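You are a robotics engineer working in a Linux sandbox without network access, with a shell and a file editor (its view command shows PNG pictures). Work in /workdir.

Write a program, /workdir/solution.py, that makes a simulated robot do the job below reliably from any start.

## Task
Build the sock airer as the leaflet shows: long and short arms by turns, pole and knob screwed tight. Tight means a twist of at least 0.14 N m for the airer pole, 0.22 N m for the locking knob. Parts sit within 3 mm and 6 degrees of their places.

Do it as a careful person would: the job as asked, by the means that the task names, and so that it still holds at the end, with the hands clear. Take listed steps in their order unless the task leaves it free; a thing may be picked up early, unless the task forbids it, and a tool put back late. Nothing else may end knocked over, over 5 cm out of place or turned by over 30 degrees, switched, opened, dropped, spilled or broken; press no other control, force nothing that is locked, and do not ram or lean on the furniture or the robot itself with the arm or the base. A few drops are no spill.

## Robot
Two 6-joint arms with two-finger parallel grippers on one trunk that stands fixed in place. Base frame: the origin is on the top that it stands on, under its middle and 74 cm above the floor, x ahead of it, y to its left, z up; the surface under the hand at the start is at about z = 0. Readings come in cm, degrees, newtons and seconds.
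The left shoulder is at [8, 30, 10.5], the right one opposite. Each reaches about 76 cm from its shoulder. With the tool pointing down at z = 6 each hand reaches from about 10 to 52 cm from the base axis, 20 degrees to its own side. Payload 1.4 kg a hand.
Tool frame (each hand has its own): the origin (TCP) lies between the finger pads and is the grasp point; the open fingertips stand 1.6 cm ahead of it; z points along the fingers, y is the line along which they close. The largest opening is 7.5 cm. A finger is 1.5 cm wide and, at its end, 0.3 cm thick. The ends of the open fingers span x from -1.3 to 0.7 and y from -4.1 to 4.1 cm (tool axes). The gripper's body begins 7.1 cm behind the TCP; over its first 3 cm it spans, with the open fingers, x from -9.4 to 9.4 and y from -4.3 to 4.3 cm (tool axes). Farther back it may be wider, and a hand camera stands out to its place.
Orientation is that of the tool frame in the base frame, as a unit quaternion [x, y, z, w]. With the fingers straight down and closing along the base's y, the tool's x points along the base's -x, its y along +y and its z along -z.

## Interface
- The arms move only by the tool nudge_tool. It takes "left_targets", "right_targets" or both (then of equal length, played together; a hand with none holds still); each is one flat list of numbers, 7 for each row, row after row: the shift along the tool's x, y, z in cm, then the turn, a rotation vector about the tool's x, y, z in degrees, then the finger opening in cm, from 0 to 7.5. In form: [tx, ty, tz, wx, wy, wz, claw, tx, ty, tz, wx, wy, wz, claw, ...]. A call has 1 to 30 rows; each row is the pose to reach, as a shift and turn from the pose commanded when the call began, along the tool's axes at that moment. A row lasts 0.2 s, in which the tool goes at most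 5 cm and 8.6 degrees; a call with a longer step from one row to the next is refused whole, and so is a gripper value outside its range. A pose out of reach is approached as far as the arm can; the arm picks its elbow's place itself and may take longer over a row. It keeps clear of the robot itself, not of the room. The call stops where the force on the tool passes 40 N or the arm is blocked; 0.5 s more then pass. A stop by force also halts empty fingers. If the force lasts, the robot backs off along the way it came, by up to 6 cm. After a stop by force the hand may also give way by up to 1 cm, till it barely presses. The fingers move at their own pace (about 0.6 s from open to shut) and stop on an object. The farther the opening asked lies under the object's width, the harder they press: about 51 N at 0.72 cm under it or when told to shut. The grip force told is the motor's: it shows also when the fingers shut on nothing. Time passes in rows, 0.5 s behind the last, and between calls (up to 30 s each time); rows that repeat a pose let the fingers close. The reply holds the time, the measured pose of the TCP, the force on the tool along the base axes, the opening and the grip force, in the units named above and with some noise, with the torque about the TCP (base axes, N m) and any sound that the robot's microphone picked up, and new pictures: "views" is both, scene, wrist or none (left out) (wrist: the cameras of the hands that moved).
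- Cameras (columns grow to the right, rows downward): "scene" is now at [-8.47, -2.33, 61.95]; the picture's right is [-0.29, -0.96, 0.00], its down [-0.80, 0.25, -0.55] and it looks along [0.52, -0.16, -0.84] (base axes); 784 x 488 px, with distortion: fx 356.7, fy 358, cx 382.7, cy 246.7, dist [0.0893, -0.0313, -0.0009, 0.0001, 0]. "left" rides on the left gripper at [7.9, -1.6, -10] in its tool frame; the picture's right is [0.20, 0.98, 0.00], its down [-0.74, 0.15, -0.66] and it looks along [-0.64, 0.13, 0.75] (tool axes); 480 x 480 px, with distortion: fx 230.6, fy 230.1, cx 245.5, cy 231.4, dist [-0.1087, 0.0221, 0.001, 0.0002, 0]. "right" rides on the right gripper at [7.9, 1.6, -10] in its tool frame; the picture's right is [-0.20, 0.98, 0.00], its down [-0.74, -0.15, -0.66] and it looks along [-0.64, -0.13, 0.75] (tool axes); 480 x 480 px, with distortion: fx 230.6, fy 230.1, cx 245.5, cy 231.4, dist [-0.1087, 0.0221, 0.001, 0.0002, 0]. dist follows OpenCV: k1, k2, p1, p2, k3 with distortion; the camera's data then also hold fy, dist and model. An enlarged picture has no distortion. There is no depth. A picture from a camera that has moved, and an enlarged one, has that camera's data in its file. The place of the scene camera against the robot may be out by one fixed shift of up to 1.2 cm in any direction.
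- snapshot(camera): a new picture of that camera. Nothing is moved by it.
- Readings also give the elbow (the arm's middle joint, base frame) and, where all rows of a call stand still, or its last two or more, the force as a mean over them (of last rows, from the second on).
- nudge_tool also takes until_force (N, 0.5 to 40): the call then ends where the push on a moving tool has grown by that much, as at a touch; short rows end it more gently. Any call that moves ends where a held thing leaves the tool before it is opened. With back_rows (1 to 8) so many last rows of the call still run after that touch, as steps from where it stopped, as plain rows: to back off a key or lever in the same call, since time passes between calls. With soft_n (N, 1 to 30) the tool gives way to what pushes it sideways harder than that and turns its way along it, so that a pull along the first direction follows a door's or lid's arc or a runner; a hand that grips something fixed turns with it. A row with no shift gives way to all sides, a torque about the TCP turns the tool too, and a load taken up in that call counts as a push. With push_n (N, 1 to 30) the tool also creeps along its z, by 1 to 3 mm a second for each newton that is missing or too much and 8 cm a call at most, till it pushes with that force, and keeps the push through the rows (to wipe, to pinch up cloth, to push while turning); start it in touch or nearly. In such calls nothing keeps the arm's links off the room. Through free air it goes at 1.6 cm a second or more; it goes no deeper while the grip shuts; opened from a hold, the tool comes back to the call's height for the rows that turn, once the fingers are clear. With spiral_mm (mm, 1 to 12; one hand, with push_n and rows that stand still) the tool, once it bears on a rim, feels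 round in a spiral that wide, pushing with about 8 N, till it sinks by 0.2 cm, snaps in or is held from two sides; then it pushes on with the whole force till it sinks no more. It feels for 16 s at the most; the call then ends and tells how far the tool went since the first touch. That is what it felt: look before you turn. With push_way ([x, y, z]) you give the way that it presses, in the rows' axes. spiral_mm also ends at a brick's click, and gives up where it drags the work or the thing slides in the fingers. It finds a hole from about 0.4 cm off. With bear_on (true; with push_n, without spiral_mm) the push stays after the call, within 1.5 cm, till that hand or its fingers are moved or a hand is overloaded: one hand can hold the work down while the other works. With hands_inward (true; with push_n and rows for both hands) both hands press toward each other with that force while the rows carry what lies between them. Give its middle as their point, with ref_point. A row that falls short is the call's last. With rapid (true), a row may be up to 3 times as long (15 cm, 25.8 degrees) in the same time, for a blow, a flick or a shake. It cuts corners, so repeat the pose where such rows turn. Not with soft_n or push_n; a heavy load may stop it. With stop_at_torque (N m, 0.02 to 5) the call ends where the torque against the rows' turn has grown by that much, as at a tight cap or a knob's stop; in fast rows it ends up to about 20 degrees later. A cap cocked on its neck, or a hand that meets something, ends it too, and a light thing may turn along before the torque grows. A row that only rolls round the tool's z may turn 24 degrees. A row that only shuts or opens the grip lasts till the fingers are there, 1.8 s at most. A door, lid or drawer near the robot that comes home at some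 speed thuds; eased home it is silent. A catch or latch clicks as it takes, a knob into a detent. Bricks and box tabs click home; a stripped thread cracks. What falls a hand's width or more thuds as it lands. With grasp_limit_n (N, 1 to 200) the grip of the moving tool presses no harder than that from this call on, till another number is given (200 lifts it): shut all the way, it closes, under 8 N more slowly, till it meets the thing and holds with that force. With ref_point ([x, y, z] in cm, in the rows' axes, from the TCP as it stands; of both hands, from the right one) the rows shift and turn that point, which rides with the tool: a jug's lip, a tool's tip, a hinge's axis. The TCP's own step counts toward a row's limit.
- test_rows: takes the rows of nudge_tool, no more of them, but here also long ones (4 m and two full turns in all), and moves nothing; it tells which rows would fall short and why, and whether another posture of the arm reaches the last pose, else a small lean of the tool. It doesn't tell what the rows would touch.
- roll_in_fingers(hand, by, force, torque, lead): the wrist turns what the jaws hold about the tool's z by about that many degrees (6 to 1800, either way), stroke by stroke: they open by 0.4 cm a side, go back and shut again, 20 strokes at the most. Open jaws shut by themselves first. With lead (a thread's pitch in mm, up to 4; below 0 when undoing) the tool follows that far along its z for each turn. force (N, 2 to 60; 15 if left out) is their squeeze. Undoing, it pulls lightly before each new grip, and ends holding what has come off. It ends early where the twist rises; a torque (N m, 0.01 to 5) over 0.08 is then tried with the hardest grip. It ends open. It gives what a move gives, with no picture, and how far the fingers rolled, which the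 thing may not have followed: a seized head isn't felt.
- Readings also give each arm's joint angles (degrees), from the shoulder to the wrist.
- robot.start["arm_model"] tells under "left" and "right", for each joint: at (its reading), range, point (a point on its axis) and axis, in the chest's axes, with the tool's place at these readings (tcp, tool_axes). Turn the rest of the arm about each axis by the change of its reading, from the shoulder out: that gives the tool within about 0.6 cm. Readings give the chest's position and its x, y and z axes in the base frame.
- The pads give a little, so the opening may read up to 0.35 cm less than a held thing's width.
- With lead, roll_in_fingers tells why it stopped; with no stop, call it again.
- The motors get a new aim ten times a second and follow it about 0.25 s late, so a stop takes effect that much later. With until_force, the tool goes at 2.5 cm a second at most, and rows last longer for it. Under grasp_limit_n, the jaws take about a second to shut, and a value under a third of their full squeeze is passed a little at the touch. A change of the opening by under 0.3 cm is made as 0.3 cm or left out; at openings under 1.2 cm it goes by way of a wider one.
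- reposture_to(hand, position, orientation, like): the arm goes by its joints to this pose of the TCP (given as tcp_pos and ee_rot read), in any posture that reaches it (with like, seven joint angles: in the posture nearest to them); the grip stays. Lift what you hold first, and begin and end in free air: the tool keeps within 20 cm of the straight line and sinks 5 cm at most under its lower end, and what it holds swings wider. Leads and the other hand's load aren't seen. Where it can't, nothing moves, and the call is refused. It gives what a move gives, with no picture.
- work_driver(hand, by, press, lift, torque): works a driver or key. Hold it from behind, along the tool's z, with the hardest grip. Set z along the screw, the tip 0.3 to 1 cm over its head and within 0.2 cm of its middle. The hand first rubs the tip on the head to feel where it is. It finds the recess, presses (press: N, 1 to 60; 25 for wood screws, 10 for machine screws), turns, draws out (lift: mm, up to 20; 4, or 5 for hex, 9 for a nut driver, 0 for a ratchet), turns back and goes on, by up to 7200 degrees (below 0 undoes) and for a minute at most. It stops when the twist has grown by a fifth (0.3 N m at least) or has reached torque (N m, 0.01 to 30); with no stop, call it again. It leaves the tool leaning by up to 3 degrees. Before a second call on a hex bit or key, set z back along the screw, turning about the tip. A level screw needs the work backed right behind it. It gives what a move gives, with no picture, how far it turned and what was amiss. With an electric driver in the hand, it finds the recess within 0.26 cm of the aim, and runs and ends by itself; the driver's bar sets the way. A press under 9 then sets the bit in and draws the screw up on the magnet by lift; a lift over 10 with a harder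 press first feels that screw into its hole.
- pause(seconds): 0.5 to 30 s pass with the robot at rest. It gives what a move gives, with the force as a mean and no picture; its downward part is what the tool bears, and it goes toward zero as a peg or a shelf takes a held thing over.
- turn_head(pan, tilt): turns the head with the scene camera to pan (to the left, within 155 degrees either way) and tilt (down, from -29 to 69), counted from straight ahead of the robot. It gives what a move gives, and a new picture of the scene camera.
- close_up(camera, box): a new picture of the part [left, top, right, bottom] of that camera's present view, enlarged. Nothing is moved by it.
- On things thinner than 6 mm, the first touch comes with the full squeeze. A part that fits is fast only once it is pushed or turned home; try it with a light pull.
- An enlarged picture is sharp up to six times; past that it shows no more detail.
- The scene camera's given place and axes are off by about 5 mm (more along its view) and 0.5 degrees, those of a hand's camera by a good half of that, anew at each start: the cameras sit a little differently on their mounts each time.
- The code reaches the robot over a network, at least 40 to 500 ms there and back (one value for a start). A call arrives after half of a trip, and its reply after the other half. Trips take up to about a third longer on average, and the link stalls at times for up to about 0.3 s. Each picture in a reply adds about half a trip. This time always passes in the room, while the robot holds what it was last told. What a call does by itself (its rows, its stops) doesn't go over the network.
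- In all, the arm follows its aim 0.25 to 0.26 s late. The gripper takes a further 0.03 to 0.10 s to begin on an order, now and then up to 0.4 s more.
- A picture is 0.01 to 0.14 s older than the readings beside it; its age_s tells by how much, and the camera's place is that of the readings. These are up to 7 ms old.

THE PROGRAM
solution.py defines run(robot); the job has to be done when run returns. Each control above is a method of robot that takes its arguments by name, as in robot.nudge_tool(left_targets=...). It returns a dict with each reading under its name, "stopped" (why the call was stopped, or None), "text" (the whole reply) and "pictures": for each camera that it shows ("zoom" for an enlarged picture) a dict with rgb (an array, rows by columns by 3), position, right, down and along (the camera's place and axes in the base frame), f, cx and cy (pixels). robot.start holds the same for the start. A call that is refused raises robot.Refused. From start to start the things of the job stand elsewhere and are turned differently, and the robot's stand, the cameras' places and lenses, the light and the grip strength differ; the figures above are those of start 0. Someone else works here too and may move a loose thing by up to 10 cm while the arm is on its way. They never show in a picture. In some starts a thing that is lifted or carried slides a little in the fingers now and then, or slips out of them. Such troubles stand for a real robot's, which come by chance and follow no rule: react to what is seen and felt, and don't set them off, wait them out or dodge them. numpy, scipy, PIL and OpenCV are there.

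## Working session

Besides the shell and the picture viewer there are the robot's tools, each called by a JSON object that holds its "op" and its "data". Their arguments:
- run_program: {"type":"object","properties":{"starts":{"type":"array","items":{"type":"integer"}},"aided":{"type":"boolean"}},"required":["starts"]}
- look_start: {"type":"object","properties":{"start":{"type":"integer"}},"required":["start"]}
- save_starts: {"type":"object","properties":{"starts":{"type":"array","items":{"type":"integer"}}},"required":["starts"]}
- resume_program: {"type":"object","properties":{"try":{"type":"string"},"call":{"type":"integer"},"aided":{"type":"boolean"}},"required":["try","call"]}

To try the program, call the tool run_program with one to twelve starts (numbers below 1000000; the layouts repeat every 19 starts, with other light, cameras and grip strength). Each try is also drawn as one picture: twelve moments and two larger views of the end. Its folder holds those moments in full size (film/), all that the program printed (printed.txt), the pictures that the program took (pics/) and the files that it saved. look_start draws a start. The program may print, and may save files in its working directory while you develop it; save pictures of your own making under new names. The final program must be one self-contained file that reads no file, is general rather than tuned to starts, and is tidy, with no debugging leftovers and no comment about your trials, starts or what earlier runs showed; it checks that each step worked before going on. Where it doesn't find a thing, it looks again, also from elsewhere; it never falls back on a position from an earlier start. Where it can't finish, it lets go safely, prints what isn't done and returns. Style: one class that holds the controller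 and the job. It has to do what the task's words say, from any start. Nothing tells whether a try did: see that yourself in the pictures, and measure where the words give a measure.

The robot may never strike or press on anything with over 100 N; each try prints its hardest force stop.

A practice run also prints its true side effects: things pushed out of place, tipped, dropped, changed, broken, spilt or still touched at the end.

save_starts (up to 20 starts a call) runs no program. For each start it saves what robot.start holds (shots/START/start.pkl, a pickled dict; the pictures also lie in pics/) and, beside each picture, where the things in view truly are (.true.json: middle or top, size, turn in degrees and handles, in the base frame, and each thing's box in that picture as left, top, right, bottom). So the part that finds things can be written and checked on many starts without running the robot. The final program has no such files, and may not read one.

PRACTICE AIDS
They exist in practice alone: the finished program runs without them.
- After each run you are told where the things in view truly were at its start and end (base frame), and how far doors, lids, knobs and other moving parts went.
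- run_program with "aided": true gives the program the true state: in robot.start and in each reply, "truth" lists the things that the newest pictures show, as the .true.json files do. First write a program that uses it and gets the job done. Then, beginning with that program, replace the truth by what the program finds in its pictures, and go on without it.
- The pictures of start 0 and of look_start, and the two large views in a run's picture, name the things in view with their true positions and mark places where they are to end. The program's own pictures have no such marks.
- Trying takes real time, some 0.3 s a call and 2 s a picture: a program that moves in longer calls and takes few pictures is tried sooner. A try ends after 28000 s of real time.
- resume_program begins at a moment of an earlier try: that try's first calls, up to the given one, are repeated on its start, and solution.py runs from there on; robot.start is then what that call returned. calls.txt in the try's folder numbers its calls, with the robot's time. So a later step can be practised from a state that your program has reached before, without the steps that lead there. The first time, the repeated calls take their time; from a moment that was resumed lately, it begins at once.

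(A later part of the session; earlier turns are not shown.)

```bash
cd /workdir/dev; cat p3_find.py p4_take.py
```

```text
    # ------------------------------------------------------------ finding things

    def park(self, hand):
        """Takes an arm out of the way and out of the scene camera's view."""
        position, yaw = {"left": ((33, 33, 19), 5), "right": ((-10, -66, 17), -114)}[hand]
        if norm(self.where(hand)[:3, 3] - position) > 4:
            self.travel(hand, tool_pose(position, yaw, 20))

    def face(self, pan=-16, tilt=55):
        """Turns the head. Tells whether it had to move."""
        if norm(np.subtract(self.now["head pan, tilt"], (pan, tilt))) < 1:
            return False
        self.take_readings(self.robot.turn_head(pan=pan, tilt=tilt))
        self.loosen("scene", sigmas(0.3, 0.3, 0.3, 0.3))
        self.lenses["scene"] = self.now["pictures"]["scene"]
        return True

    def snapshot(self, camera):
        return self.robot.snapshot(camera=camera)["pictures"][camera]

    def outlooks(self):
        """Pictures of the bench from ever more places: the head's camera first, then the hands'."""
        for hand in HANDS:
            self.park(hand)
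        for head in ((-16, 55), (-45, 55), (20, 60)):
            yield "scene", self.lenses["scene"] if self.face(*head) else self.snapshot("scene")
        for hand, views in (("left", (((42, 14, 16), -75), ((20, 12, 16), -70))),
                            ("right", (((36, -56, 16), 45), ((14, -58, 16), 10)))):
            for position, yaw in views:
                self.travel(hand, tool_pose(position, yaw, 5))
                yield hand, self.snapshot(hand)
            self.park(hand)

    def covered(self, camera, picture, colour):
        """Which pixels show the robot, the leaflet or a known part of this colour."""
        mask = np.zeros(picture["rgb"].shape[:2], np.uint8)
        back = inv(self.where(camera + " camera"))
        spheres = np.vstack([self.body(h, self.arms[h].angles, self.now[h + "_opening"]) for h in HANDS] + [POST])
        clouds = [(spheres[:, :3], spheres[:, 3] + 0.6)]
        clouds += [(apply(self.where(name), part.shape.cloud), 0.45) for name, part in self.parts.items()
                   if part.shape.colour in (colour, "paper") or colour == "paper"]
        for points, radii in clouds:
            local = apply(back, points)
            sizes = picture["f"] * radii / np.maximum(local[:, 2], 1)
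            ahead = local[:, 2] > 4 + radii
            for pixel, size in zip(project(picture, local[ahead]).astype(int).tolist(), sizes[ahead]):
                cv2.circle(mask, pixel, int(size + 1), 1, -1)
        return mask > 0

    def rests(self, kind, fallen):
        """The ways a thing may lie: its pose, its turns about the vertical, and the doubt in a sighting of it.
        A fallen part may also be propped on something, or have stayed on top of the airer."""
        shape = self.shapes[kind]
        if kind == "leaflet":
            return [(shift(), range(-45, 46, 4), sigmas(0.3, 4, 1.5, 0.1))]
        if kind in ARM_LENGTH:
            rests = [(shift(-shape.middle[0], 0, RACK_TOP), range(0, 360, 6), sigmas(0.3, 4, 1, 0.03))]
        else:
            boarded = kind in ("pole", "knob")
            rests = [(shift(z=0.5 * boarded), [0], sigmas(0.05, 13, 2.5 if kind == "pole" else 1, 0.02 + boarded / 2))]
        for lie in tumbles(kind) if fallen and kind in HANDLING else ():
            step = 6 if shape.radius > 5 else 20 if abs(lie[2, 2]) < 0.9 else 360
            yaws, spin = range(0, 360, step), min(0.6 * step, 13)
            rests.append((laid(shape, lie), yaws, sigmas(0.5, spin, 0.7, 0.03)))
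            for level in (2.2, 20.0) if "hub" in self.done else (2.2,):
                rests.append((shift(z=level) @ laid(shape, lie), yaws, sigmas(11, 1.5 * spin, 0.6, 1.8)))
        return rests

    def sightings(self, kind, fallen, camera, picture):
        """Poses, the likeliest first, at which the picture's colours suggest a part of this kind."""
        shape, maps = self.shapes[kind], colour_maps(picture["rgb"])
        own = maps[shape.colour] * ~self.covered(camera, picture, shape.colour)
        around = 0.3 * (maps["wood"] - 1) - 0.7 * maps[shape.colour]
        near = cv2.dilate(own, np.ones((5, 5)))
        back = inv(self.where(camera + " camera"))
        pitch = 1.0 if kind in ("foot", "leaflet") else 0.4
        grid = np.stack(np.meshgrid(*map(np.arange, *BENCH, (pitch, pitch)), [0.0]), -1).reshape(-1, 3)
        found = []
        for number, (rest, yaws, sigma) in enumerate(self.rests(kind, fallen)):
            middle = apply(rest, shape.sketch[:CORE]).mean(0)
            places = grid if middle[2] < 18 else grid[norm(grid - self.where("foot")[:3, 3], axis=1) < 11]
            places = places[sample(near, project(picture, apply(back, places + UP * middle[2]))) > 0.6]
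            for yaw in yaws if len(places) else ():
                lie = turn("z", yaw) @ shift(*-middle[:2]) @ rest
                scores = likeness(picture, own, around, apply(back, places[:, None] + apply(lie, shape.sketch)))
                for _ in range(4):
                    best = scores.argmax()
                    found.append(SimpleNamespace(
                        score=scores[best], rest=number, yaw=yaw, sigma=sigma, pose=shift(*places[best]) @ lie,
                        ray=unit(apply(back, places[best] + UP * middle[2]))))
                    scores[norm(places - places[best], axis=1) < 3] = -1
        return sorted((guess for guess in found if guess.score > 0.2), key=lambda guess: -guess.score)

    def weigh(self, name, guess, camera, picture):
        """Fits a guess to a picture. Gives the evidence for it and the belief that would follow."""
        before, evidence = self.belief(), 0.0
        self.put(name, None, guess.pose)
        middle, propped = apply(guess.pose, self.parts[name].shape.middle), guess.sigma[5] > 1
        axes = pointing(middle, middle - self.where(camera + " camera")[:3, 3] if propped else UP)
        self.loosen(name, guess.sigma, inv(guess.pose) @ axes)
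        self.loosen(name, sigmas(0, 13 * (self.parts[name].shape.period == 45), 0, 0))
        share = self.fit(camera, picture, [name], need=0.55).get(name, 0)
        if share:
            evidence = (share - 0.4) * len(self.edges_of(name, camera, picture)[0]) * (0.88 if propped else 1)
        after = self.belief()
        self.believe(before)
        return evidence, after

    def identify(self, name, fallen, camera, picture):
        """Checks the likeliest sightings by a close look each. Tells whether the part was found."""
        shape = self.shapes[kind_of(name)]
        found = self.sightings(kind_of(name), fallen, camera, picture)
        for _ in range(4):
            if not found:
                break
            first, guesses, others = found[0], [], []
            distance = norm(apply(first.pose, shape.middle) - self.where(camera + " camera")[:3, 3])
            for guess in found:
                if norm(guess.ray - first.ray) * distance > 2.5:
                    others.append(guess)
                elif guess.score > first.score - 0.3 and all(
                        guess.rest != other.rest or abs(wrap(guess.yaw - other.yaw)) > 30 for other in guesses):
                    guesses.append(guess)
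            found = others
            zoom = self.enlarge(camera, apply(first.pose, shape.sketch), 1 + 1.5 * first.sigma[3])
            trials = [self.weigh(name, guess, camera, zoom) for guess in guesses[:40]] if zoom else []
            evidence, belief = max(trials, key=lambda trial: trial[0], default=(0, None))
            if evidence:
                self.believe(belief)
                return True
        return False

    def find(self, wanted, others=(), fallen=True):
        """Looks for a thing till it is found, and for the others on the way."""
        for camera, picture in self.outlooks():
            for name in (wanted, *others):
                if name not in self.parts:
                    self.identify(name, fallen, camera, picture)
            if wanted in self.parts:
                break
        self.face()
        if wanted not in self.parts:
            raise Setback(f"the {wanted} is nowhere to be seen")

    def survey(self):
        """Finds the parts as they are laid out, and notes the fixtures that they stand on."""
        self.find("foot", ["leaflet", "pole", "hub", "cover", *ARMS, "knob"], fallen=False)
        for kind in ARM_LENGTH:
            arms = [self.where(name) for name in ARMS if kind in name and name in self.parts]
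            if arms:
                middle = np.mean(arms, 0)
                self.put("rack " + kind, None, upright((*middle[:2, 3], 0), heading(middle)))
        if "pole" in self.parts and "rack short" in self.parts:
            under = upright((*self.where("pole")[:2, 3], 0), heading(self.where("rack short")))
            self.put("board", None, under @ shift(y=7.5))

    def spot(self, name, camera, doubts, need=0.55):
        """Looks at a known part, allowing for ever greater doubts. Tells whether it is there."""
        for sigma in doubts:
            before = self.belief()
            self.loosen(name, sigma, pointing(self.parts[name].shape.middle, self.where(name)[2, :3]))
            if self.look(camera, [name], margin=1.5 + 1.5 * sigma[3], need=need):
                return True
            self.believe(before)
        return False

    def read_hub(self):
        """Sees by the blue arms on it how the hub is turned."""
        arms = [name for name in self.mounted() if name in ARMS]
        picture, hub = self.snapshot("scene"), self.where("hub")
        maps, back = colour_maps(picture["rgb"]), inv(self.where("scene camera"))
        yaws, scores = np.arange(-180, 180, 2), 0
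        for name in arms:
            shape = self.parts[name].shape
            sketches = [apply(back @ hub @ turn("z", yaw) @ self.seats[name], shape.sketch) for yaw in yaws]
            scores += likeness(picture, maps[shape.colour], -0.7 * maps[shape.colour], np.array(sketches))
        self.parts["hub"].pose = self.parts["hub"].pose @ turn("z", yaws[np.argmax(scores - np.abs(yaws) / 900)])
        self.loosen("hub", sigmas(0.5, 2.5, 0.02, 0.01))

    # ------------------------------------------------------------ taking and setting down

    def away(self, hand, goal, back=0.0, up=0.0):
        """goal drawn back along the fingers and raised, leaning outward where the arm is short of reach."""
        plane = upright(goal[:3, 3], self.bearing(hand, goal[:3, 3]))
        places = []
        for rate in (0, 0.7, 1.4, 2.1):
            place = shift(z=up) @ plane @ turn("y", -rate * (back + up)) @ inv(plane) @ goal @ shift(z=-back)
            places.append((self.inverse(hand, place)[1], place))
            if places[-1][0] > 8:
                break
        return max(places, key=lambda p: p[0])[1]

    def ease(self, hand, goal, gaps, opening, margin=0.0):
        """How freely the hand can come to goal and leave it; below 0 it can't."""
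        worst = 1.5
        for back, up in ((0, 0), (8, 0), (3, 0), (0, 1.5), (4, 1.5)):
            angles, room = self.inverse(hand, self.away(hand, goal, back, up) if back + up else goal)
            things, bench = gaps(angles, opening)[:, :-6] - margin
            if any(norm(angles - barred) < 12 for barred in self.arms[hand].barred):
                return -1
            worst = min(worst, (room - 3) / 10, things[:20].min() + 0.1, things[20:].min() - 0.2,
                        bench[20:].min() - 0.5)
            if worst < 0:
                break
        return worst

    def clears(self, hand, name, hold, place):
        """Whether the gripper stays above whatever the part lies on at this place."""
        spheres = placed(place @ hold.pose, self.gripper(hand, hold.gape))
        bottoms = spheres[:, 2] - spheres[:, 3]
        return bottoms[20:].min() > 0.5 and bottoms.min() > lowest(self.parts[name].shape, place) + 0.05

    def apart(self, left, right):
        """The gap between the grippers as they come to, and leave, these two holds on one part."""
        sweeps = [np.vstack([placed(hold.pose @ shift(z=-back), self.gripper(hand, opening)) for back, opening
                             in ((0, hold.width), (0, hold.gape), (2, hold.gape), (5, hold.gape))])
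                  for hand, hold in zip(HANDS, (left, right))]
        return clearance(*sweeps).min()

    def detour(self, hand, name, hold):
        """What it would still take to get from this hold to a proper one in the right hand."""
        if hand == "right" and hold.proper:
            return 0
        if name not in ARMS and hold.pose[2, 0] < 0.2 and self.clears(hand, name, hold, np.eye(4)):
            return 3
        if hand == "left" and (name not in ARMS or self.apart(hold, self.holds["long"][0]) > 0.5):
            return 5
        return 8 + (hand == "left")

    def choose(self, name, place, proper=False):
        """The best hand and hold to take a part from this place, if there is one."""
        options = []
        for hand in ["right"] if proper else HANDS:
            gaps, bearing = self.gauge(hand, ignore=(name, *HANDS)), self.bearing(hand, place[:3, 3])
            for hold in self.holds[kind_of(name)]:
                tool = place @ hold.pose
                aside = abs(wrap(tool_yaw(tool) - bearing))
                if hold.proper >= proper and tool[2, 2] < -0.5 and aside < 120 and self.clears(hand, name, hold, place):
                    options.append((self.detour(hand, name, hold) + hold.cost + aside / 150, hand, hold, gaps))
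        best, least = None, np.inf
        for cost, hand, hold, gaps in sorted(options, key=lambda option: option[0]):
            ease = self.ease(hand, place @ hold.pose, gaps, hold.gape) if cost - 1.5 < least else -1
            if ease >= 0 and cost - ease < least:
                best, least = (hand, hold), cost - ease
        return best

    def pads(self, hand, name):
        """The frame between the pads, on the part that they hold."""
        return self.relation(hand, name)[0] @ shift(z=self.arms[hand].hold.depth)

    def pick(self, hand, name, hold):
        """Takes a part from where it lies, or from the other hand."""
        giver = self.parts[name].parent
        if giver is None:
            self.park(OTHER[hand])
        self.arms[hand].hold = hold
        self.travel(hand, self.away(hand, self.where(name) @ hold.pose, 8), hold.gape)
        for back in (3, 0):
            if not self.spot(name, hand, [np.zeros(6), sigmas(2, 4, 1.0, 0.5)], need=0.5):
                raise Setback(f"the {name} isn't where it was")
            goal = self.where(name) @ hold.pose
            if back and self.ease(hand, goal, self.gauge(hand, ignore=(name, *HANDS)), hold.gape) < -0.3:
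                raise Setback(f"the {name} has to be taken another way")
            self.move(hand, self.away(hand, goal, back), speed=1.2)
        for _ in range(2):
            if norm((goal - self.where(hand))[:3, 3]) > 0.17:
                self.move(hand, goal)
        self.note_state("at", name, hand)
        if abs(self.set_grip(hand, 0, 40) - hold.width) > 0.4:
            raise Setback(f"the {hand} hand missed the {name}")
        self.note_state("shut", name, hand)
        seen = self.relation(hand, name)[0]
        held = turn("z", 0 if name in ARMS else wrap(tool_yaw(seen) - tool_yaw(hold.pose))) @ hold.pose
        slid = to_step(inv(held) @ seen) * [0, 1, 0, 1, 0, 1]
        self.put(name, hand, inv(held @ from_step(slid)), sigmas(0.3, 0.3, 0.02, 0.02))
        self.loosen(name, [0, 0.03, 0, 0.1, 0, 0.1], self.pads(hand, name))
        if giver:
            self.withdraw(giver)
        else:
            here, up = self.where(hand), HANDLING[kind_of(name)].clear if self.where(name)[2, 3] > 15 else 1.5
            self.move(hand, self.away(hand, here, up=up), self.away(hand, here, 4, up), speed=1.0)
        self.check_hold(hand, name)

    def grips(self, hand):
        return self.now[hand + "_grip_force"] > 8 and self.now[hand + "_opening"] > 0.5

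    def check_hold(self, hand, name):
        """Makes sure that the part is in the hand, and sees how it lies there."""
        if not self.grips(hand):
            raise Setback(f"the {name} slipped out of the {hand} hand")
        for slide in (0.1, 0.6, 1.2):
            self.loosen(name, np.array([0.02, 0.35, 0.02, 1, 0.1, 1]) * slide, self.pads(hand, name))
            if self.look(hand, [name], margin=1 + 2 * slide, need=0.65):
                return self.note_state("held", name, hand)
        raise Setback(f"the {name} isn't in the {hand} hand as it was")

    def ready(self, name):
        """Whether the part lies in the right hand as it has to for fitting."""
        hold, how = self.arms["right"].hold, HANDLING[kind_of(name)]
        if self.parts[name].parent != "right" or not hold.proper:
            return False
        pads = self.pads("right", name)
        return abs(lean(pads) - lean(hold.pose)) < 9 and norm(pads[:3, 3] - how.point) < 1.3

    def withdraw(self, hand, distance=6):
        self.set_grip(hand, self.arms[hand].hold.gape)
        self.move(hand, self.away(hand, self.where(hand), distance), speed=1.5)

    def free_places(self, hand, name, lie):
        """Poses on free bench, the nearest first, at which the hand can leave its part in this attitude."""
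        shape, gape = self.parts[name].shape, self.arms[hand].hold.gape
        lie, grasp = laid(shape, lie), self.relation(hand, name)[0]
        gaps = self.gauge(hand, ignore=(name, *HANDS))
        things = np.vstack([apply(self.where(n), p.shape.cloud) for n, p in self.parts.items() if n != name])
        spots = np.stack(np.meshgrid(np.arange(16, 56, 2.5), np.arange(-66, 30, 2.5)), -1).reshape(-1, 2)
        free = cKDTree(things[:, :2]).query(spots)[0] - norm(apply(lie, shape.cloud)[:, :2], axis=1).max()
        costs = (norm(spots - self.where(name)[:2, 3], axis=1) - 3 * np.minimum(free, 5)
                 + 3 * np.maximum(abs(norm(spots - self.arms["right"].points[0, :2], axis=1) - 33) - 9, 0))
        for k, aside in product(np.argsort(costs), (0, -30, 30)):
            place = upright((*spots[k], 0), self.bearing(hand, spots[k]) + aside - tool_yaw(lie @ grasp)) @ lie
            if free[k] > 1.5 and self.ease(hand, place @ grasp, gaps, gape) > 0.3:
                yield place

    def lower(self, hand, name, place, height):
        self.move(hand, shift(z=height) @ place @ self.relation(hand, name)[0], speed=0.6)
        self.note_state("down", name, None)
        self.put(name, None, place, sigmas(0.05, 3, 0.4, 0.02))
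        self.withdraw(hand)

    def stand(self, hand, name):
        """Stands the held part where the right hand can take it properly. Tells whether there was such a place."""
        for place in islice(self.free_places(hand, name, np.eye(4)), 60):
            if self.choose(name, place, proper=True):
                self.travel(hand, shift(z=3) @ place @ self.relation(hand, name)[0])
                self.check_hold(hand, name)
                self.lower(hand, name, place, -0.15)
                if not self.spot(name, hand, [np.zeros(6)], need=0.5):
                    raise Setback(f"the {name} doesn't stand as it was set down")
                return True
        return False

    def put_away(self, hand):
        """Lays the held part on free bench from just above it, with the fingers pointing down."""
        name = self.held(hand)
        lie = tool_pose((0, 0, 0), 0, 20) @ self.relation(name, hand)[0]
        for place in islice(self.free_places(hand, name, lie), 1):
            self.travel(hand, shift(z=4) @ place @ self.relation(hand, name)[0])
            self.lower(hand, name, place, 0.3)
            del self.parts[name]

    def meeting(self, name, holds):
        """A low pose in free air at which both hands can have these holds on the part, if there is one."""
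        rng = np.random.default_rng(0)
        places = np.tile(np.eye(4), (20000, 1, 1))
        places[:, :3, :3] = Rotation.random(len(places), random_state=rng).as_matrix()
        places[:, :3, 3] = rng.uniform((14, -12, 6), (46, 22, 32), (len(places), 3))
        merit = np.full(len(places), 1.5)
        for (hand, hold), back in product(holds.items(), (0, 8)):
            merit = np.minimum(merit, (self.inverse(hand, places @ hold.pose @ shift(z=-back))[1] - 8) / 10)
            places, merit = places[merit > 0], merit[merit > 0]
        gaps = {hand: self.gauge(hand, ignore=(name, *HANDS)) for hand in HANDS}
        for place in places[np.argsort(places[:, 2, 3] / 15 - merit)[:300]]:
            if lowest(self.parts[name].shape, place) > 6 and all(
                    self.ease(hand, place @ hold.pose, gaps[hand], hold.gape, 1.5) > 0 for hand, hold in holds.items()):
                bodies = [self.body(hand, self.inverse(hand, place @ hold.pose)[0], hold.gape, (name,))
                          for hand, hold in holds.items()]
                if min(clearance(a[-LINKS:], b).min() for a, b in (bodies, bodies[::-1])) > 2:
                    return place
        return None

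    def hand_over(self, giver, name):
        """Passes the part to the other hand, for a better hold. Tells whether there was a way to."""
        taker, mine = OTHER[giver], copy(self.arms[giver].hold)
        mine.pose, options = self.relation(giver, name)[0], []
        for hold in self.holds[kind_of(name)]:
            holds = {giver: mine, taker: hold}
            gap = self.apart(holds["left"], holds["right"])
            if gap > 0.3:
                options.append((self.detour(taker, name, hold) + hold.cost - min(gap, 1.2), holds))
        for _, holds in sorted(options, key=lambda option: option[0])[:25]:
            place = self.meeting(name, holds)
            if place is not None:
                self.park(taker)
                self.travel(giver, place @ mine.pose)
                self.check_hold(giver, name)
                self.pick(taker, name, holds[taker])
                return True
        return False

    def fetch(self, name):
        """Gets the part into the right hand, held as it has to be for fitting."""
        for _ in range(7):
            if name not in self.parts:
                self.find(name, ORDER)
            hand = self.parts[name].parent
            if self.ready(name):
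                return self.park("left")
            if hand is None:
                choice = self.choose(name, self.where(name))
                if not choice:
                    raise Setback(f"neither hand can take the {name}")
                self.pick(choice[0], name, choice[1])
            elif not (name not in ARMS and self.stand(hand, name) or self.hand_over(hand, name)):
                self.put_away(hand)
        raise Setback(f"the {name} can't be got into the right hold")
```

```bash
cd /workdir/dev; cat p5_fit.py dbg.py rec.py; cat /tmp/sub.py; ls /workdir
```

```text
    # ------------------------------------------------------------ fitting

    def reach_line(self):
        """The heading in which the right arm reaches to the airer."""
        return self.bearing("right", self.where("foot")[:3, 3])

    def over(self, name, height):
        """The tool's pose that holds the part this far over its seat."""
        base = self.where(HANDLING[kind_of(name)].base)
        return base @ shift(z=height) @ self.seats[name] @ self.relation("right", name)[0]

    def offset(self, name):
        """How far the part's tip is from where it belongs, in the seat's axes."""
        how = HANDLING[kind_of(name)]
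        return apply(inv(self.seats[name]) @ self.relation(name, how.base)[0], how.tip) - how.tip

    def mounted(self):
        return [name for name, part in self.parts.items() if part.parent not in (None, *HANDS)]

    def watch(self, name, cameras=("right", "scene")):
        """Looks at a part and its place together."""
        how = HANDLING[kind_of(name)]
        points = [apply(self.where(name), how.tip), apply(self.where(how.base) @ self.seats[name], how.tip)]
        if name in ARMS:
            points.append(apply(self.where(name), (2, 0, 0)))
        if self.parts[name].parent == "right":
            self.loosen(name, [0.002, 0.02, 0.002, 0.05, 0.01, 0.05], self.pads("right", name))
        self.loosen("foot", sigmas(0, 0, 0.03, 0))
        for loose in set(self.mounted()) - set(THREADS):
            self.loosen(loose, sigmas(0.5, 1.0 * bool(self.parts[loose].shape.period), 0.02, 0.01))
        names = list(dict.fromkeys([name, how.base, *self.mounted()]))
        seen = [len(self.look(camera, names, points, margin=3.5)) > 1 for camera in cameras]
        self.note_state("watch", name, how.base)
        if not any(seen):
            raise Setback(f"the {name} and its place don't look as they should")

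    def creep(self, name, low):
        """Lowers the held part in short steps, keeping its tip over its place against the joints' friction."""
        for _ in range(8):
            miss = self.offset(name)
            if miss[2] < low + 0.06 and norm(miss[:2]) < 0.055:
                break
            here, goal = self.where("right"), self.over(name, max(miss[2] - 0.2, low))
            self.move("right", between(shift(z=goal[2, 3] - here[2, 3]) @ here, goal, 0.6))

    def start_in(self, name):
        """Brings the held part over its place and lowers it till it is in by half a centimetre."""
        how = HANDLING[kind_of(name)]
        self.travel("right", self.over(name, how.clear))
        self.check_hold("right", name)
        if not self.ready(name):
            raise Setback(f"the {name} has slid too far in the fingers")
        self.watch(name, ["right"])
        for _ in range(5):
            self.move("right", self.over(name, how.rim + 0.6), speed=1.0)
            self.watch(name)
            self.creep(name, how.rim + 0.1)
            self.note_state("crept", name, how.base)
            self.move("right", shift(z=how.rim - 0.55 - self.offset(name)[2]) @ self.where("right"), speed=0.3)
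            self.watch(name)
            if self.offset(name)[2] < how.rim - 0.2:
                return
        raise Setback(f"the {name} doesn't go in")

    def push_home(self, name):
        base = HANDLING[kind_of(name)].base
        for _ in range(4):
            self.move("right", self.over(name, -0.12), speed=0.6)
            self.watch(name)
            if self.offset(name)[2] < 0.1:
                return self.put(name, base, self.relation(name, base)[0], sigmas(0.5, 1, 0.02, 0.05))
        raise Setback(f"the {name} doesn't go home")

    def twist(self):
        """The torque against the right hand's clockwise turn round the airer's axis, in N m."""
        lever = (self.where("right") - self.where("pole"))[:3, 3] / 100
        return self.now["right_wrist_torque"][2] + np.cross(lever, self.now["right_contact_force"])[2]

    def screw_grip(self, name, turned):
        """The tool's pose on a part on its thread, turned from the line of reach."""
        how = HANDLING[name]
        return (tool_pose(apply(self.where(name), how.point), self.reach_line() + turned, how.tilts[0])
                @ shift(z=-how.depth))

    def stroke(self, name, degrees, **options):
        """Turns the gripped part clockwise, following its thread."""
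        lead, start = THREADS[name][0] / 360, self.where("right")
        stopped = self.move("right", *arc(start, self.where("pole"), -degrees, -lead * degrees), spin=8.0, **options)
        turned = wrap(tool_yaw(start) - tool_yaw(self.where("right")))
        self.parts[name].pose = self.parts[name].pose @ upright((0, 0, -lead * turned), -turned)
        return stopped

    def regrip(self, name, force):
        grip, here = self.screw_grip(name, HANDLING[name].aside), self.where("right")
        self.move("right", *arc(here, self.where("pole"), wrap(tool_yaw(grip) - tool_yaw(here)))[:-1], grip, spin=8.0)
        if abs(self.set_grip("right", 0, force) - HANDLING[name].width) > 0.4:
            raise Setback(f"the right hand missed the {name}")

    def tighten(self, name, friction):
        """Turns on in short steps till the twist is well over what counts as tight. Tells whether it got there.
        No stop is used for this, as the arm springs back from one and would undo the turn."""
        tight, twists = THREADS[name][1], [0.0]
        for _ in range(28):
            self.stroke(name, 2.5)
            twists.append(self.twist() - friction)
            if np.mean(twists[-3:]) > 1.9 * tight or np.sum(np.array(twists) > 1.4 * tight) > 8:
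                break
        print(f"The {name} took a twist of {np.mean(twists[-3:]):.2f} N m.")
        self.note_state(f"twists {np.round(twists, 2)} friction {friction:.2f}", name, HANDLING[name].base)
        return np.mean(twists[-3:]) > 1.3 * tight

    def screw(self, name):
        """Turns the part down its thread, stroke by stroke, and tightens it on its seat."""
        how, stop, frictions = HANDLING[name], 0.22, []
        if self.parts[name].parent == "right":
            self.put(name, how.base, self.seats[name] @ shift(z=self.offset(name)[2]), sigmas(0.1, 0, 0.01, 0.05))
        else:
            self.arms["right"].hold = self.holds[name][0]
            self.travel("right", self.away("right", self.screw_grip(name, 0), 5), how.gape)
            self.watch(name)
            self.move("right", self.screw_grip(name, 0), speed=1.0)
            self.regrip(name, 35)
        for count in range(70):
            stopped = self.stroke(name, 2 * how.aside, stop_at_torque=stop)
            self.note_state(f"stroke {self.twist():.2f}", name, how.base)
            if not stopped:
                frictions.append(self.twist())
            self.set_grip("right", how.width + 1.2)
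            if stopped or count % 10 == 0:
                self.loosen(name, sigmas(0, 13 * (name == "knob"), 0, 0.1))
                self.watch(name, ["right"])
            self.regrip(name, 35)
            if stopped and self.offset(name)[2] < 0.25:
                if self.tighten(name, np.median(frictions or [0.1])):
                    return
                self.set_grip("right", how.width + 1.2)
                self.regrip(name, 35)
            stop = min(stop + 0.03 * stopped, 0.4)
        raise Setback(f"the {name} doesn't come tight")

    def pocket(self, name):
        """The seat of the next free pocket for this arm, and how far it lies to the left of where it is wanted."""
        taken = {round(heading(self.seats[n]) / 45) % 8: kind_of(n) for n in self.mounted() if n in ARMS}
        wanted = self.reach_line() + ARM.aside - heading(self.where("hub"))
        ahead = {k: (45 * k - wanted + 35) % 360 - 35 for k in range(8) if k not in taken
                 and all((k - j) % 2 == (kind != kind_of(name)) for j, kind in taken.items())}
        k = min(ahead, key=ahead.get)
        return turn("z", 45 * k) @ shift(ARM_ROOT, 0, ARM.seat), ahead[k]

    def swing(self, degrees):
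        """Turns the hub clockwise by an arm that lies loosely between the fingers."""
        self.set_grip("right", 1.5)
        self.move("right", *arc(self.where("right"), self.where("hub"), -degrees - 6 * np.sign(degrees)))
        self.parts["hub"].pose = self.parts["hub"].pose @ turn("z", -degrees)
        self.loosen("hub", sigmas(0, 3, 0, 0))

    def turn_hub(self, degrees):
        """Comes back to whichever arm on the hub is handiest, and turns the hub clockwise by it."""
        hub, hold = self.where("hub"), self.holds["long"][0]
        gaps, options = self.gauge("right", ignore=("hub", *ARMS)), []
        for name, yaw in product(set(self.mounted()) & set(ARMS), (0, 180)):
            grasp = tool_pose((6, 0, -0.6), yaw, 30) @ shift(z=-hold.depth)
            ends = [hub @ turn("z", -t * degrees) @ self.seats[name] @ grasp for t in (0, 1.1)]
            options.append((min(self.ease("right", end, gaps, hold.gape) for end in ends) - yaw / 900, name, grasp))
        _, name, grasp = max(options, key=lambda option: option[0])
        self.arms["right"].hold = hold
        self.travel("right", self.away("right", self.where(name) @ grasp, 5), hold.gape)
        self.watch(name)
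        self.move("right", self.where(name) @ grasp, speed=1.0)
        self.swing(degrees)
        self.withdraw("right", 5)
        self.watch(name)

    def seated(self, name):
        """Whether the part is on its seat, or on its thread on the way there."""
        offset, slack = self.offset(name), HANDLING[name].rim if name in THREADS.keys() - self.done else 0
        return norm(offset[:2]) < 0.25 and abs(offset[2]) < 0.25 + slack and lean(self.where(name)) < 4.5

    def mount(self, name):
        """Fits one part, and sees that it stays on its seat with the hand off it."""
        how = HANDLING[kind_of(name)]
        if name not in self.mounted():
            self.seats.pop(name, None)
            while name in ARMS and self.pocket(name)[1] > 25:
                if self.held("right"):
                    self.put_away("right")
                self.turn_hub(np.clip(wrap(self.pocket(name)[1]), -45, 45))
            self.fetch(name)
            facing = tool_yaw(self.where(how.base) @ self.relation("right", name)[0])
            self.seats[name] = (self.pocket(name)[0] if name in ARMS
                                else upright((0, 0, how.seat), self.reach_line() + how.aside - facing))
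            self.start_in(name)
            if name not in THREADS:
                self.push_home(name)
            following = [arm for arm in ARMS if arm not in self.mounted()]
            if name in ARMS and following and self.pocket(following[0])[1] > 15:
                self.swing(min(self.pocket(following[0])[1], 95))
        if name in THREADS:
            self.screw(name)
        self.withdraw("right", 5)
        self.loosen(name, sigmas(0.5, 0, 0.02, 0.1))
        self.watch(name)
        if not self.seated(name):
            raise Setback(f"the {name} doesn't sit right")
        self.done.add(name)

    # ------------------------------------------------------------ the job as a whole

    def retreat(self, hand):
        """Lifts a held part out of its place, or opens an empty hand and draws it back from things."""
        name, here, hold = self.held(hand), self.where(hand), self.arms[hand].hold
        if name in self.seats and norm(self.offset(name)[:2]) < 1.5:
            rise = HANDLING[kind_of(name)].clear - self.offset(name)[2]
            self.move(hand, shift(z=max(rise, 0)) @ here, speed=1.0)
        elif hold and not name:
            self.set_grip(hand, hold.gape)
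            gaps = self.gauge(hand)
            ways = [here, self.away(hand, here, back=5), self.away(hand, here, up=4)]
            self.move(hand, max(ways, key=lambda way: min(gaps(self.inverse(hand, way)[0], hold.gape).min(), 3)))

    def review(self):
        """Looks the bench and the airer over, and forgets each part that is no longer where it was."""
        for hand in HANDS:
            self.park(hand)
        self.face()
        if not self.spot("foot", "scene", [sigmas(0, 0, 0.2, 0), sigmas(0, 0, 5, 0)]):
            raise Setback("the foot isn't where it was")
        if self.done & set(ARMS):
            self.read_hub()
        for name in ORDER:
            part = self.parts.get(name)
            pinned = name in THREADS or "cover" in self.done and name != "cover" or name == "hub" and self.done & set(ARMS)
            if not part or part.parent in HANDS or name in self.done and pinned:
                continue
            spin = 13 if part.shape.period == 45 else 1
            if not self.spot(name, "scene", [sigmas(1, spin, 0.2, 0.6 if part.parent else 0.1)], need=0.62):
                del self.parts[name]
            elif part.parent and not self.seated(name):
                self.put(name, None, self.where(name), sigmas(2, 2, 0.3, 0.3))
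            if name not in self.mounted():
                self.done.discard(name)
            elif name not in THREADS:
                self.done.add(name)

    def recover(self):
        """Gets back to a known state after a setback. A part that has dropped may have fallen into its place."""
        for hand in HANDS:
            name = self.held(hand)
            if name and not self.grips(hand):
                del self.parts[name]
                if name in self.seats:
                    self.put(name, HANDLING[kind_of(name)].base, self.seats[name] @ shift(z=0.5 * (name in THREADS)))
        for hand in sorted(HANDS, key=lambda hand: self.held(hand) is not None):
            self.retreat(hand)
            if self.held(hand):
                try:
                    self.check_hold(hand, self.held(hand))
                except Setback:
                    self.put_away(hand)
        self.review()

    def build(self):
        """Fits part after part, recovering from each setback, till all is done or nothing helps."""
        setbacks, troubled = 0, False
        while len(self.done) < len(ORDER) and setbacks < 10:
            try:
                if "foot" not in self.parts:
                    self.survey()
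                elif troubled:
                    self.recover()
                troubled = False
                name = next(name for name in ORDER if name not in self.done)
                self.mount(name)
                print(f"The {name} is fitted.")
                if name in ARMS and self.done >= set(ARMS):
                    self.review()
                setbacks = 0
            except (Setback, self.robot.Refused) as setback:
                print(f"Setback: {setback}.")
                setbacks, troubled = setbacks + 1, True

    def finish(self):
        """Lets go of everything, takes the hands clear and tells how the job stands."""
        for hand in HANDS:
            with suppress(Setback, self.robot.Refused):
                self.retreat(hand)
                if self.held(hand):
                    self.put_away(hand)
                self.park(hand)
        missing = [name for name in ORDER if name not in self.done or not self.seated(name)]
        print("Not fitted: " + ", ".join(missing) + "." if missing else "The airer is built.")

    def note_state(self, *what):
        pass
import os,json,pickle,traceback,sys
from airer import *
import rec
from rec import Rec
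np.set_printoptions(linewidth=200,suppress=True)
class Dev(SockAirer):
    out='ov'; logf=None
    def log(s,*a):
        if s.robot.robot is None: print(*a); return
        if Dev.logf is None: Dev.logf=open('dev.txt','w')
        print(*a,file=Dev.logf,flush=True)
    def note(s,camera,picture,shares,surprise):
        n=s.robot.n
        if getattr(s,'quiet',0): return
        s.log(f'[{n}] fit {camera} x{picture["f"]/s.lenses[camera]["f"]:.1f}',' '.join(f'{k.replace(" ","")}:{v:.2f}' for k,v in shares.items() if v or k==next(iter(shares))),f'sur {surprise:.1f}')
        if s.robot.robot is not None and n<=s.robot.upto: return
        im=picture['rgb'][:,:,::-1].copy()
        for k,name in enumerate(shares):
            pts,_=s.edges_of(name,camera,picture)
            for a in project(picture,apply(s.relation(name,camera+' camera')[0],pts)): cv2.circle(im,(int(a[0]*16),int(a[1]*16)),10,[(0,0,255),(0,255,0),(0,255,255)][min(k,2)],-1,cv2.LINE_AA,4)
        os.makedirs(s.out,exist_ok=True); f=f'{s.out}/{n:04d}.jpg'
        if getattr(s,'lastn',None)==n: s.k+=1; f=f'{s.out}/{n:04d}_{s.k}.jpg'
        else: s.k=0
        s.lastn=n; cv2.imwrite(f,im)
    def note_state(s,tag,name,rel):
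        seat=s.seats.get(name) if rel else None
        h=rel if rel in HANDS else s.parts[name].parent if s.parts[name].parent in HANDS else 'right'; r=s.now
        m,g=s.relation(name,rel); sd=np.sqrt(np.diag(g@s.cov@g.T))
        if rel in HANDS:
            hold=s.arms[rel].hold; d=to_step(inv(hold.pose)@inv(m)); txt=f'{rel} dev {d[3:].round(2)} {np.degrees(d[:3]).round(1)}'
        elif seat is not None: txt=f'off {s.offset(name).round(2)} {np.degrees(to_step(inv(seat)@m)[:3]).round(1)}'
        else: txt=f'at {m[:3,3].round(2)}'
        s.log(f'[{s.robot.n}] {tag} {name} {txt} sd {sd[3:].max():.2f} F{r[h+"_contact_force"]} Tz {r[h+"_wrist_torque"][2]} o{r[h+"_opening"]} g{r[h+"_grip_force"]}',r['stopped'] or '',*[l for l in r['text'].split('\n') if 'sound' in l or 'hear' in l])
    def show(s,name,rel=None):
        m,g=s.relation(name,rel); st=to_step(m); sd=np.sqrt(np.diag(g@s.cov@g.T))
        s.log(f'   {name}@{rel}',st[3:].round(2),np.degrees(st[:3]).round(1),'sd',sd[3:].round(3),np.degrees(sd[:3]).round(2))
    def truth(s,*names):
        for t in s.robot.snapshot(camera='scene').get('truth') or []:
            if any(n in t['name'] for n in names): s.log('   TRUE',t['name'],t['centre'],t['yaw'],t['tilt'],t['foot_top_z'])
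    def checkpoint(s,tag):
        s.log(f'== checkpoint {tag} call {s.robot.n} t={s.now["time_s"]}')
        if s.robot.robot is None: return
        d={k:v for k,v in s.__dict__.items() if k not in('robot','shapes','holds')}; d=dict(d,parts={n:SimpleNamespace(**{k:v for k,v in vars(p).items() if k!='shape'}) for n,p in s.parts.items()})
        pickle.dump((s.robot.n,d),open(f'ck_{tag.replace(" ","")}.pkl','wb'))
    @classmethod
    def restore(c,robot,run,tag,upto=0,replay=None):
        n,d=pickle.load(open(rec.folder(run)+f'/ck_{tag.replace(" ","")}.pkl','rb'))
        s=c.__new__(c); s.__dict__.update(d); s.shapes=make_shapes(); s.holds={k:make_holds(k) for k in HANDLING}
        if not hasattr(s,'done'):
            s.done={n for n in s.parts if s.parts[n].parent not in (None,*HANDS)}
            for a in s.arms.values(): a.hold=None
        s.__dict__.setdefault('ghosts',[])
        for hand,arm in s.arms.items():
            arm.__dict__.setdefault('barred',[])
            arm.unfolded = s.unfold(hand, arm.tool); arm.senses = np.sign(wrap(s.unfold(hand, s.forward(hand, arm.zero + 5)[0]) - arm.unfolded))
        for k,p in s.parts.items(): p.shape=s.shapes[kind_of(k)]
        s.robot=Rec(robot,(replay or run) if upto else None,upto,n); return s
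    def mount(s,name):
        s.checkpoint(name); s.cur=name; return super().mount(name)
    def pick(s,hand,name,hold):
        s.log(f'-- pick {name} {hand} from {s.parts[name].parent}',s.desc(name),'hold',hold.pose[:3,3].round(1),f'tilt {180-lean(hold.pose):.0f}','proper'*hold.proper); return super().pick(hand,name,hold)
    def desc(s,name):
        m=s.where(name); return f'mid {apply(m,s.parts[name].shape.middle).round(1)} lean {lean(m):.0f} low {lowest(s.parts[name].shape,m):.1f} x {m[:3,0].round(2)}'
    def identify(s,name,fallen,camera,picture):
        ok=super().identify(name,fallen,camera,picture)
        if fallen: s.log(f'-- identify {name} {camera}:',s.desc(name) if ok else None)
        return ok
    def weigh(s,name,guess,camera,picture):
        s.quiet=True; r=super().weigh(name,guess,camera,picture); s.quiet=False
        if r[0]>getattr(s,'bestev',{}).get(s.robot.n,0):
            s.bestev={s.robot.n:r[0]}; b=s.belief(); s.believe(tuple(copy(x) for x in r[1])); s.note(camera,picture,{name:r[0]},guess.rest); s.believe(b)
        return r
    def recover(s):
        s.log('== RECOVER',s.why); s.checkpoint(f'rec{s.robot.n}'); super().recover()
        if s.robot.start.get('truth') is not None:
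            for t in s.robot.snapshot(camera='scene').get('truth') or []:
                if 'leaf' not in t['name'] and (t['tilt'] and t['tilt']>4 or kind_of(getattr(s,'cur','pole')) in t['name'] and (s.cur not in ARMS or t['foot_top_z'][0]<1 or 1.3<t['foot_top_z'][0]<16.4)): s.log('   TRUE',t['name'],t['centre'],t['yaw'],t['tilt'],t['foot_top_z'])
        s.log('   missing',[n for n in ORDER if n not in s.parts],'done',len(s.done))
    hazard=0; drops=0
    def play(s,hand,postures,grip=None,**o):
        name=s.held(hand)
        if name and s.hazard and s.drops>0 and len(postures)>2 and s.grips(hand) and not s.grips(OTHER[hand]):
            k=int(s.rng.exponential(1/s.hazard*(s.bias.get(kind_of(name),1))))+1
            if k<len(postures):
                s.drops-=1; super().play(hand,postures[:k]); s.log(f'!! INJECT drop {name}',s.desc(name)); s.set_grip(hand,min(OPEN,s.arms[hand].hold.width+1.5))
                raise Setback('injected drop')
        return super().play(hand,postures,grip,**o)
    why=''
_init=Setback.__init__
def _i(e,*a): Dev.why=a[0]; _init(e,*a)
Setback.__init__=_i
def whole(s,drops=0,hazard=1/60,seed=None,bias={}):
    import time,builtins; t=time.time(); c=time.process_time()
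    s.drops,s.hazard,s.bias=drops,hazard,bias; s.rng=np.random.default_rng(seed if seed is not None else abs(hash(os.getcwd()))%99999)
    import airer
    def pr(*a):
        s.log('PRINT',*a)
        if 'is fitted' not in a[0]: builtins.print(*(x[:110] for x in a))
    airer.print=pr
    try: s.build(); s.finish()
    except Exception:
        print(traceback.format_exc()[-700:]); s.log(traceback.format_exc())
    s.checkpoint('end'); print(f'real {time.time()-t:.0f} cpu {time.process_time()-c:.0f}')
"""development only: record replies / replay them. log = {n: (name,kw,reply|refusal,picture files)}"""
import pickle,os,cv2,numpy as np,copy,glob
class Refused(Exception): pass
def strip(r):
    r=dict(r)
    if 'pictures' in r: r['pictures']={c:{k:v for k,v in p.items() if k!='rgb'} for c,p in r['pictures'].items()}
    return r
class Rec:
    def __init__(s,robot,replay=None,upto=0,n=0):
        s.robot=robot; s.Refused=robot.Refused if robot else Refused
        s.old=load(replay) if replay else None; s.upto=upto; s.n=n
        s.f=open('log.pkl','wb') if robot else None
        if n: return
        if s.old: s.start=fill(s.old[0]); s.put(s.old[0])
        else: s.start=robot.start; s.put(s.entry('start',{},robot.start))
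    def entry(s,name,kw,r):
        files={}
        for c,p in (r.get('pictures') or {}).items():
            os.makedirs('img',exist_ok=True)
            files[c]=os.path.abspath(f'img/{s.n:04d}_{c}.png'); cv2.imwrite(files[c],p['rgb'][:,:,::-1],[cv2.IMWRITE_PNG_COMPRESSION,1])
        return (name,kw,strip(r),files)
    def put(s,e):
        if s.f: pickle.dump((s.n,e),s.f); s.f.flush()
    def __getattr__(s,name):
        def call(**kw):
            s.n+=1
            if s.old and s.n<=s.upto:
                if s.n not in s.old: raise SystemExit('log ends')
                e=s.old[s.n]
                if e[0]!=name: raise SystemExit(f'replay diverges at {s.n}: {name} vs {e[0]}')
                s.put(e)
                if isinstance(e[2],str): raise s.Refused(e[2])
                return fill(e)
            if s.robot is None: raise SystemExit('replay done')
            try: r=getattr(s.robot,name)(**kw)
            except s.Refused as x:
                s.put((name,kw,str(x),{})); raise
            s.put(s.entry(name,kw,r)); return r
        return call
def folder(run): return glob.glob(f'/workdir/runs/{int(run):03d}_*' if isinstance(run,int) else f'/workdir/runs/{run}')[0]
def load(run):
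    L={}
    with open(folder(run)+'/log.pkl','rb') as f:
        while True:
            try: e=pickle.load(f)
            except EOFError: return L
            if len(e)==2: L[e[0]]=e[1]
            else: L[len(L)]=e
def fill(e):
    r=copy.deepcopy(e[2])
    for c,f in e[3].items(): r['pictures'][c]['rgb']=cv2.imread(f)[:,:,::-1].copy()
    return r
def sub(p,*pairs):
    p='/workdir/dev/'+p; s=open(p).read()
    for a,b in zip(pairs[::2],pairs[1::2]):
        assert s.count(a)==1,(p,a,s.count(a))
        s=s.replace(a,b)
    open(p,'w').write(s)
def method(p,name,text):
    import re
    p='/workdir/dev/'+p; s=open(p).read()
    m=re.search(r'^    def '+name+r'\(.*?(?=^    def |^    @|^    # ---|\Z)',s,re.S|re.M); assert m,name
    s=s[:m.start()]+(text.strip('\n')+'\n'+('\n' if m.end()<len(s) else '') if text else '')+s[m.end():]
    open(p,'w').write(s)
dev
mont.py
ov
pics
runs
shots
solution.py
start0
```

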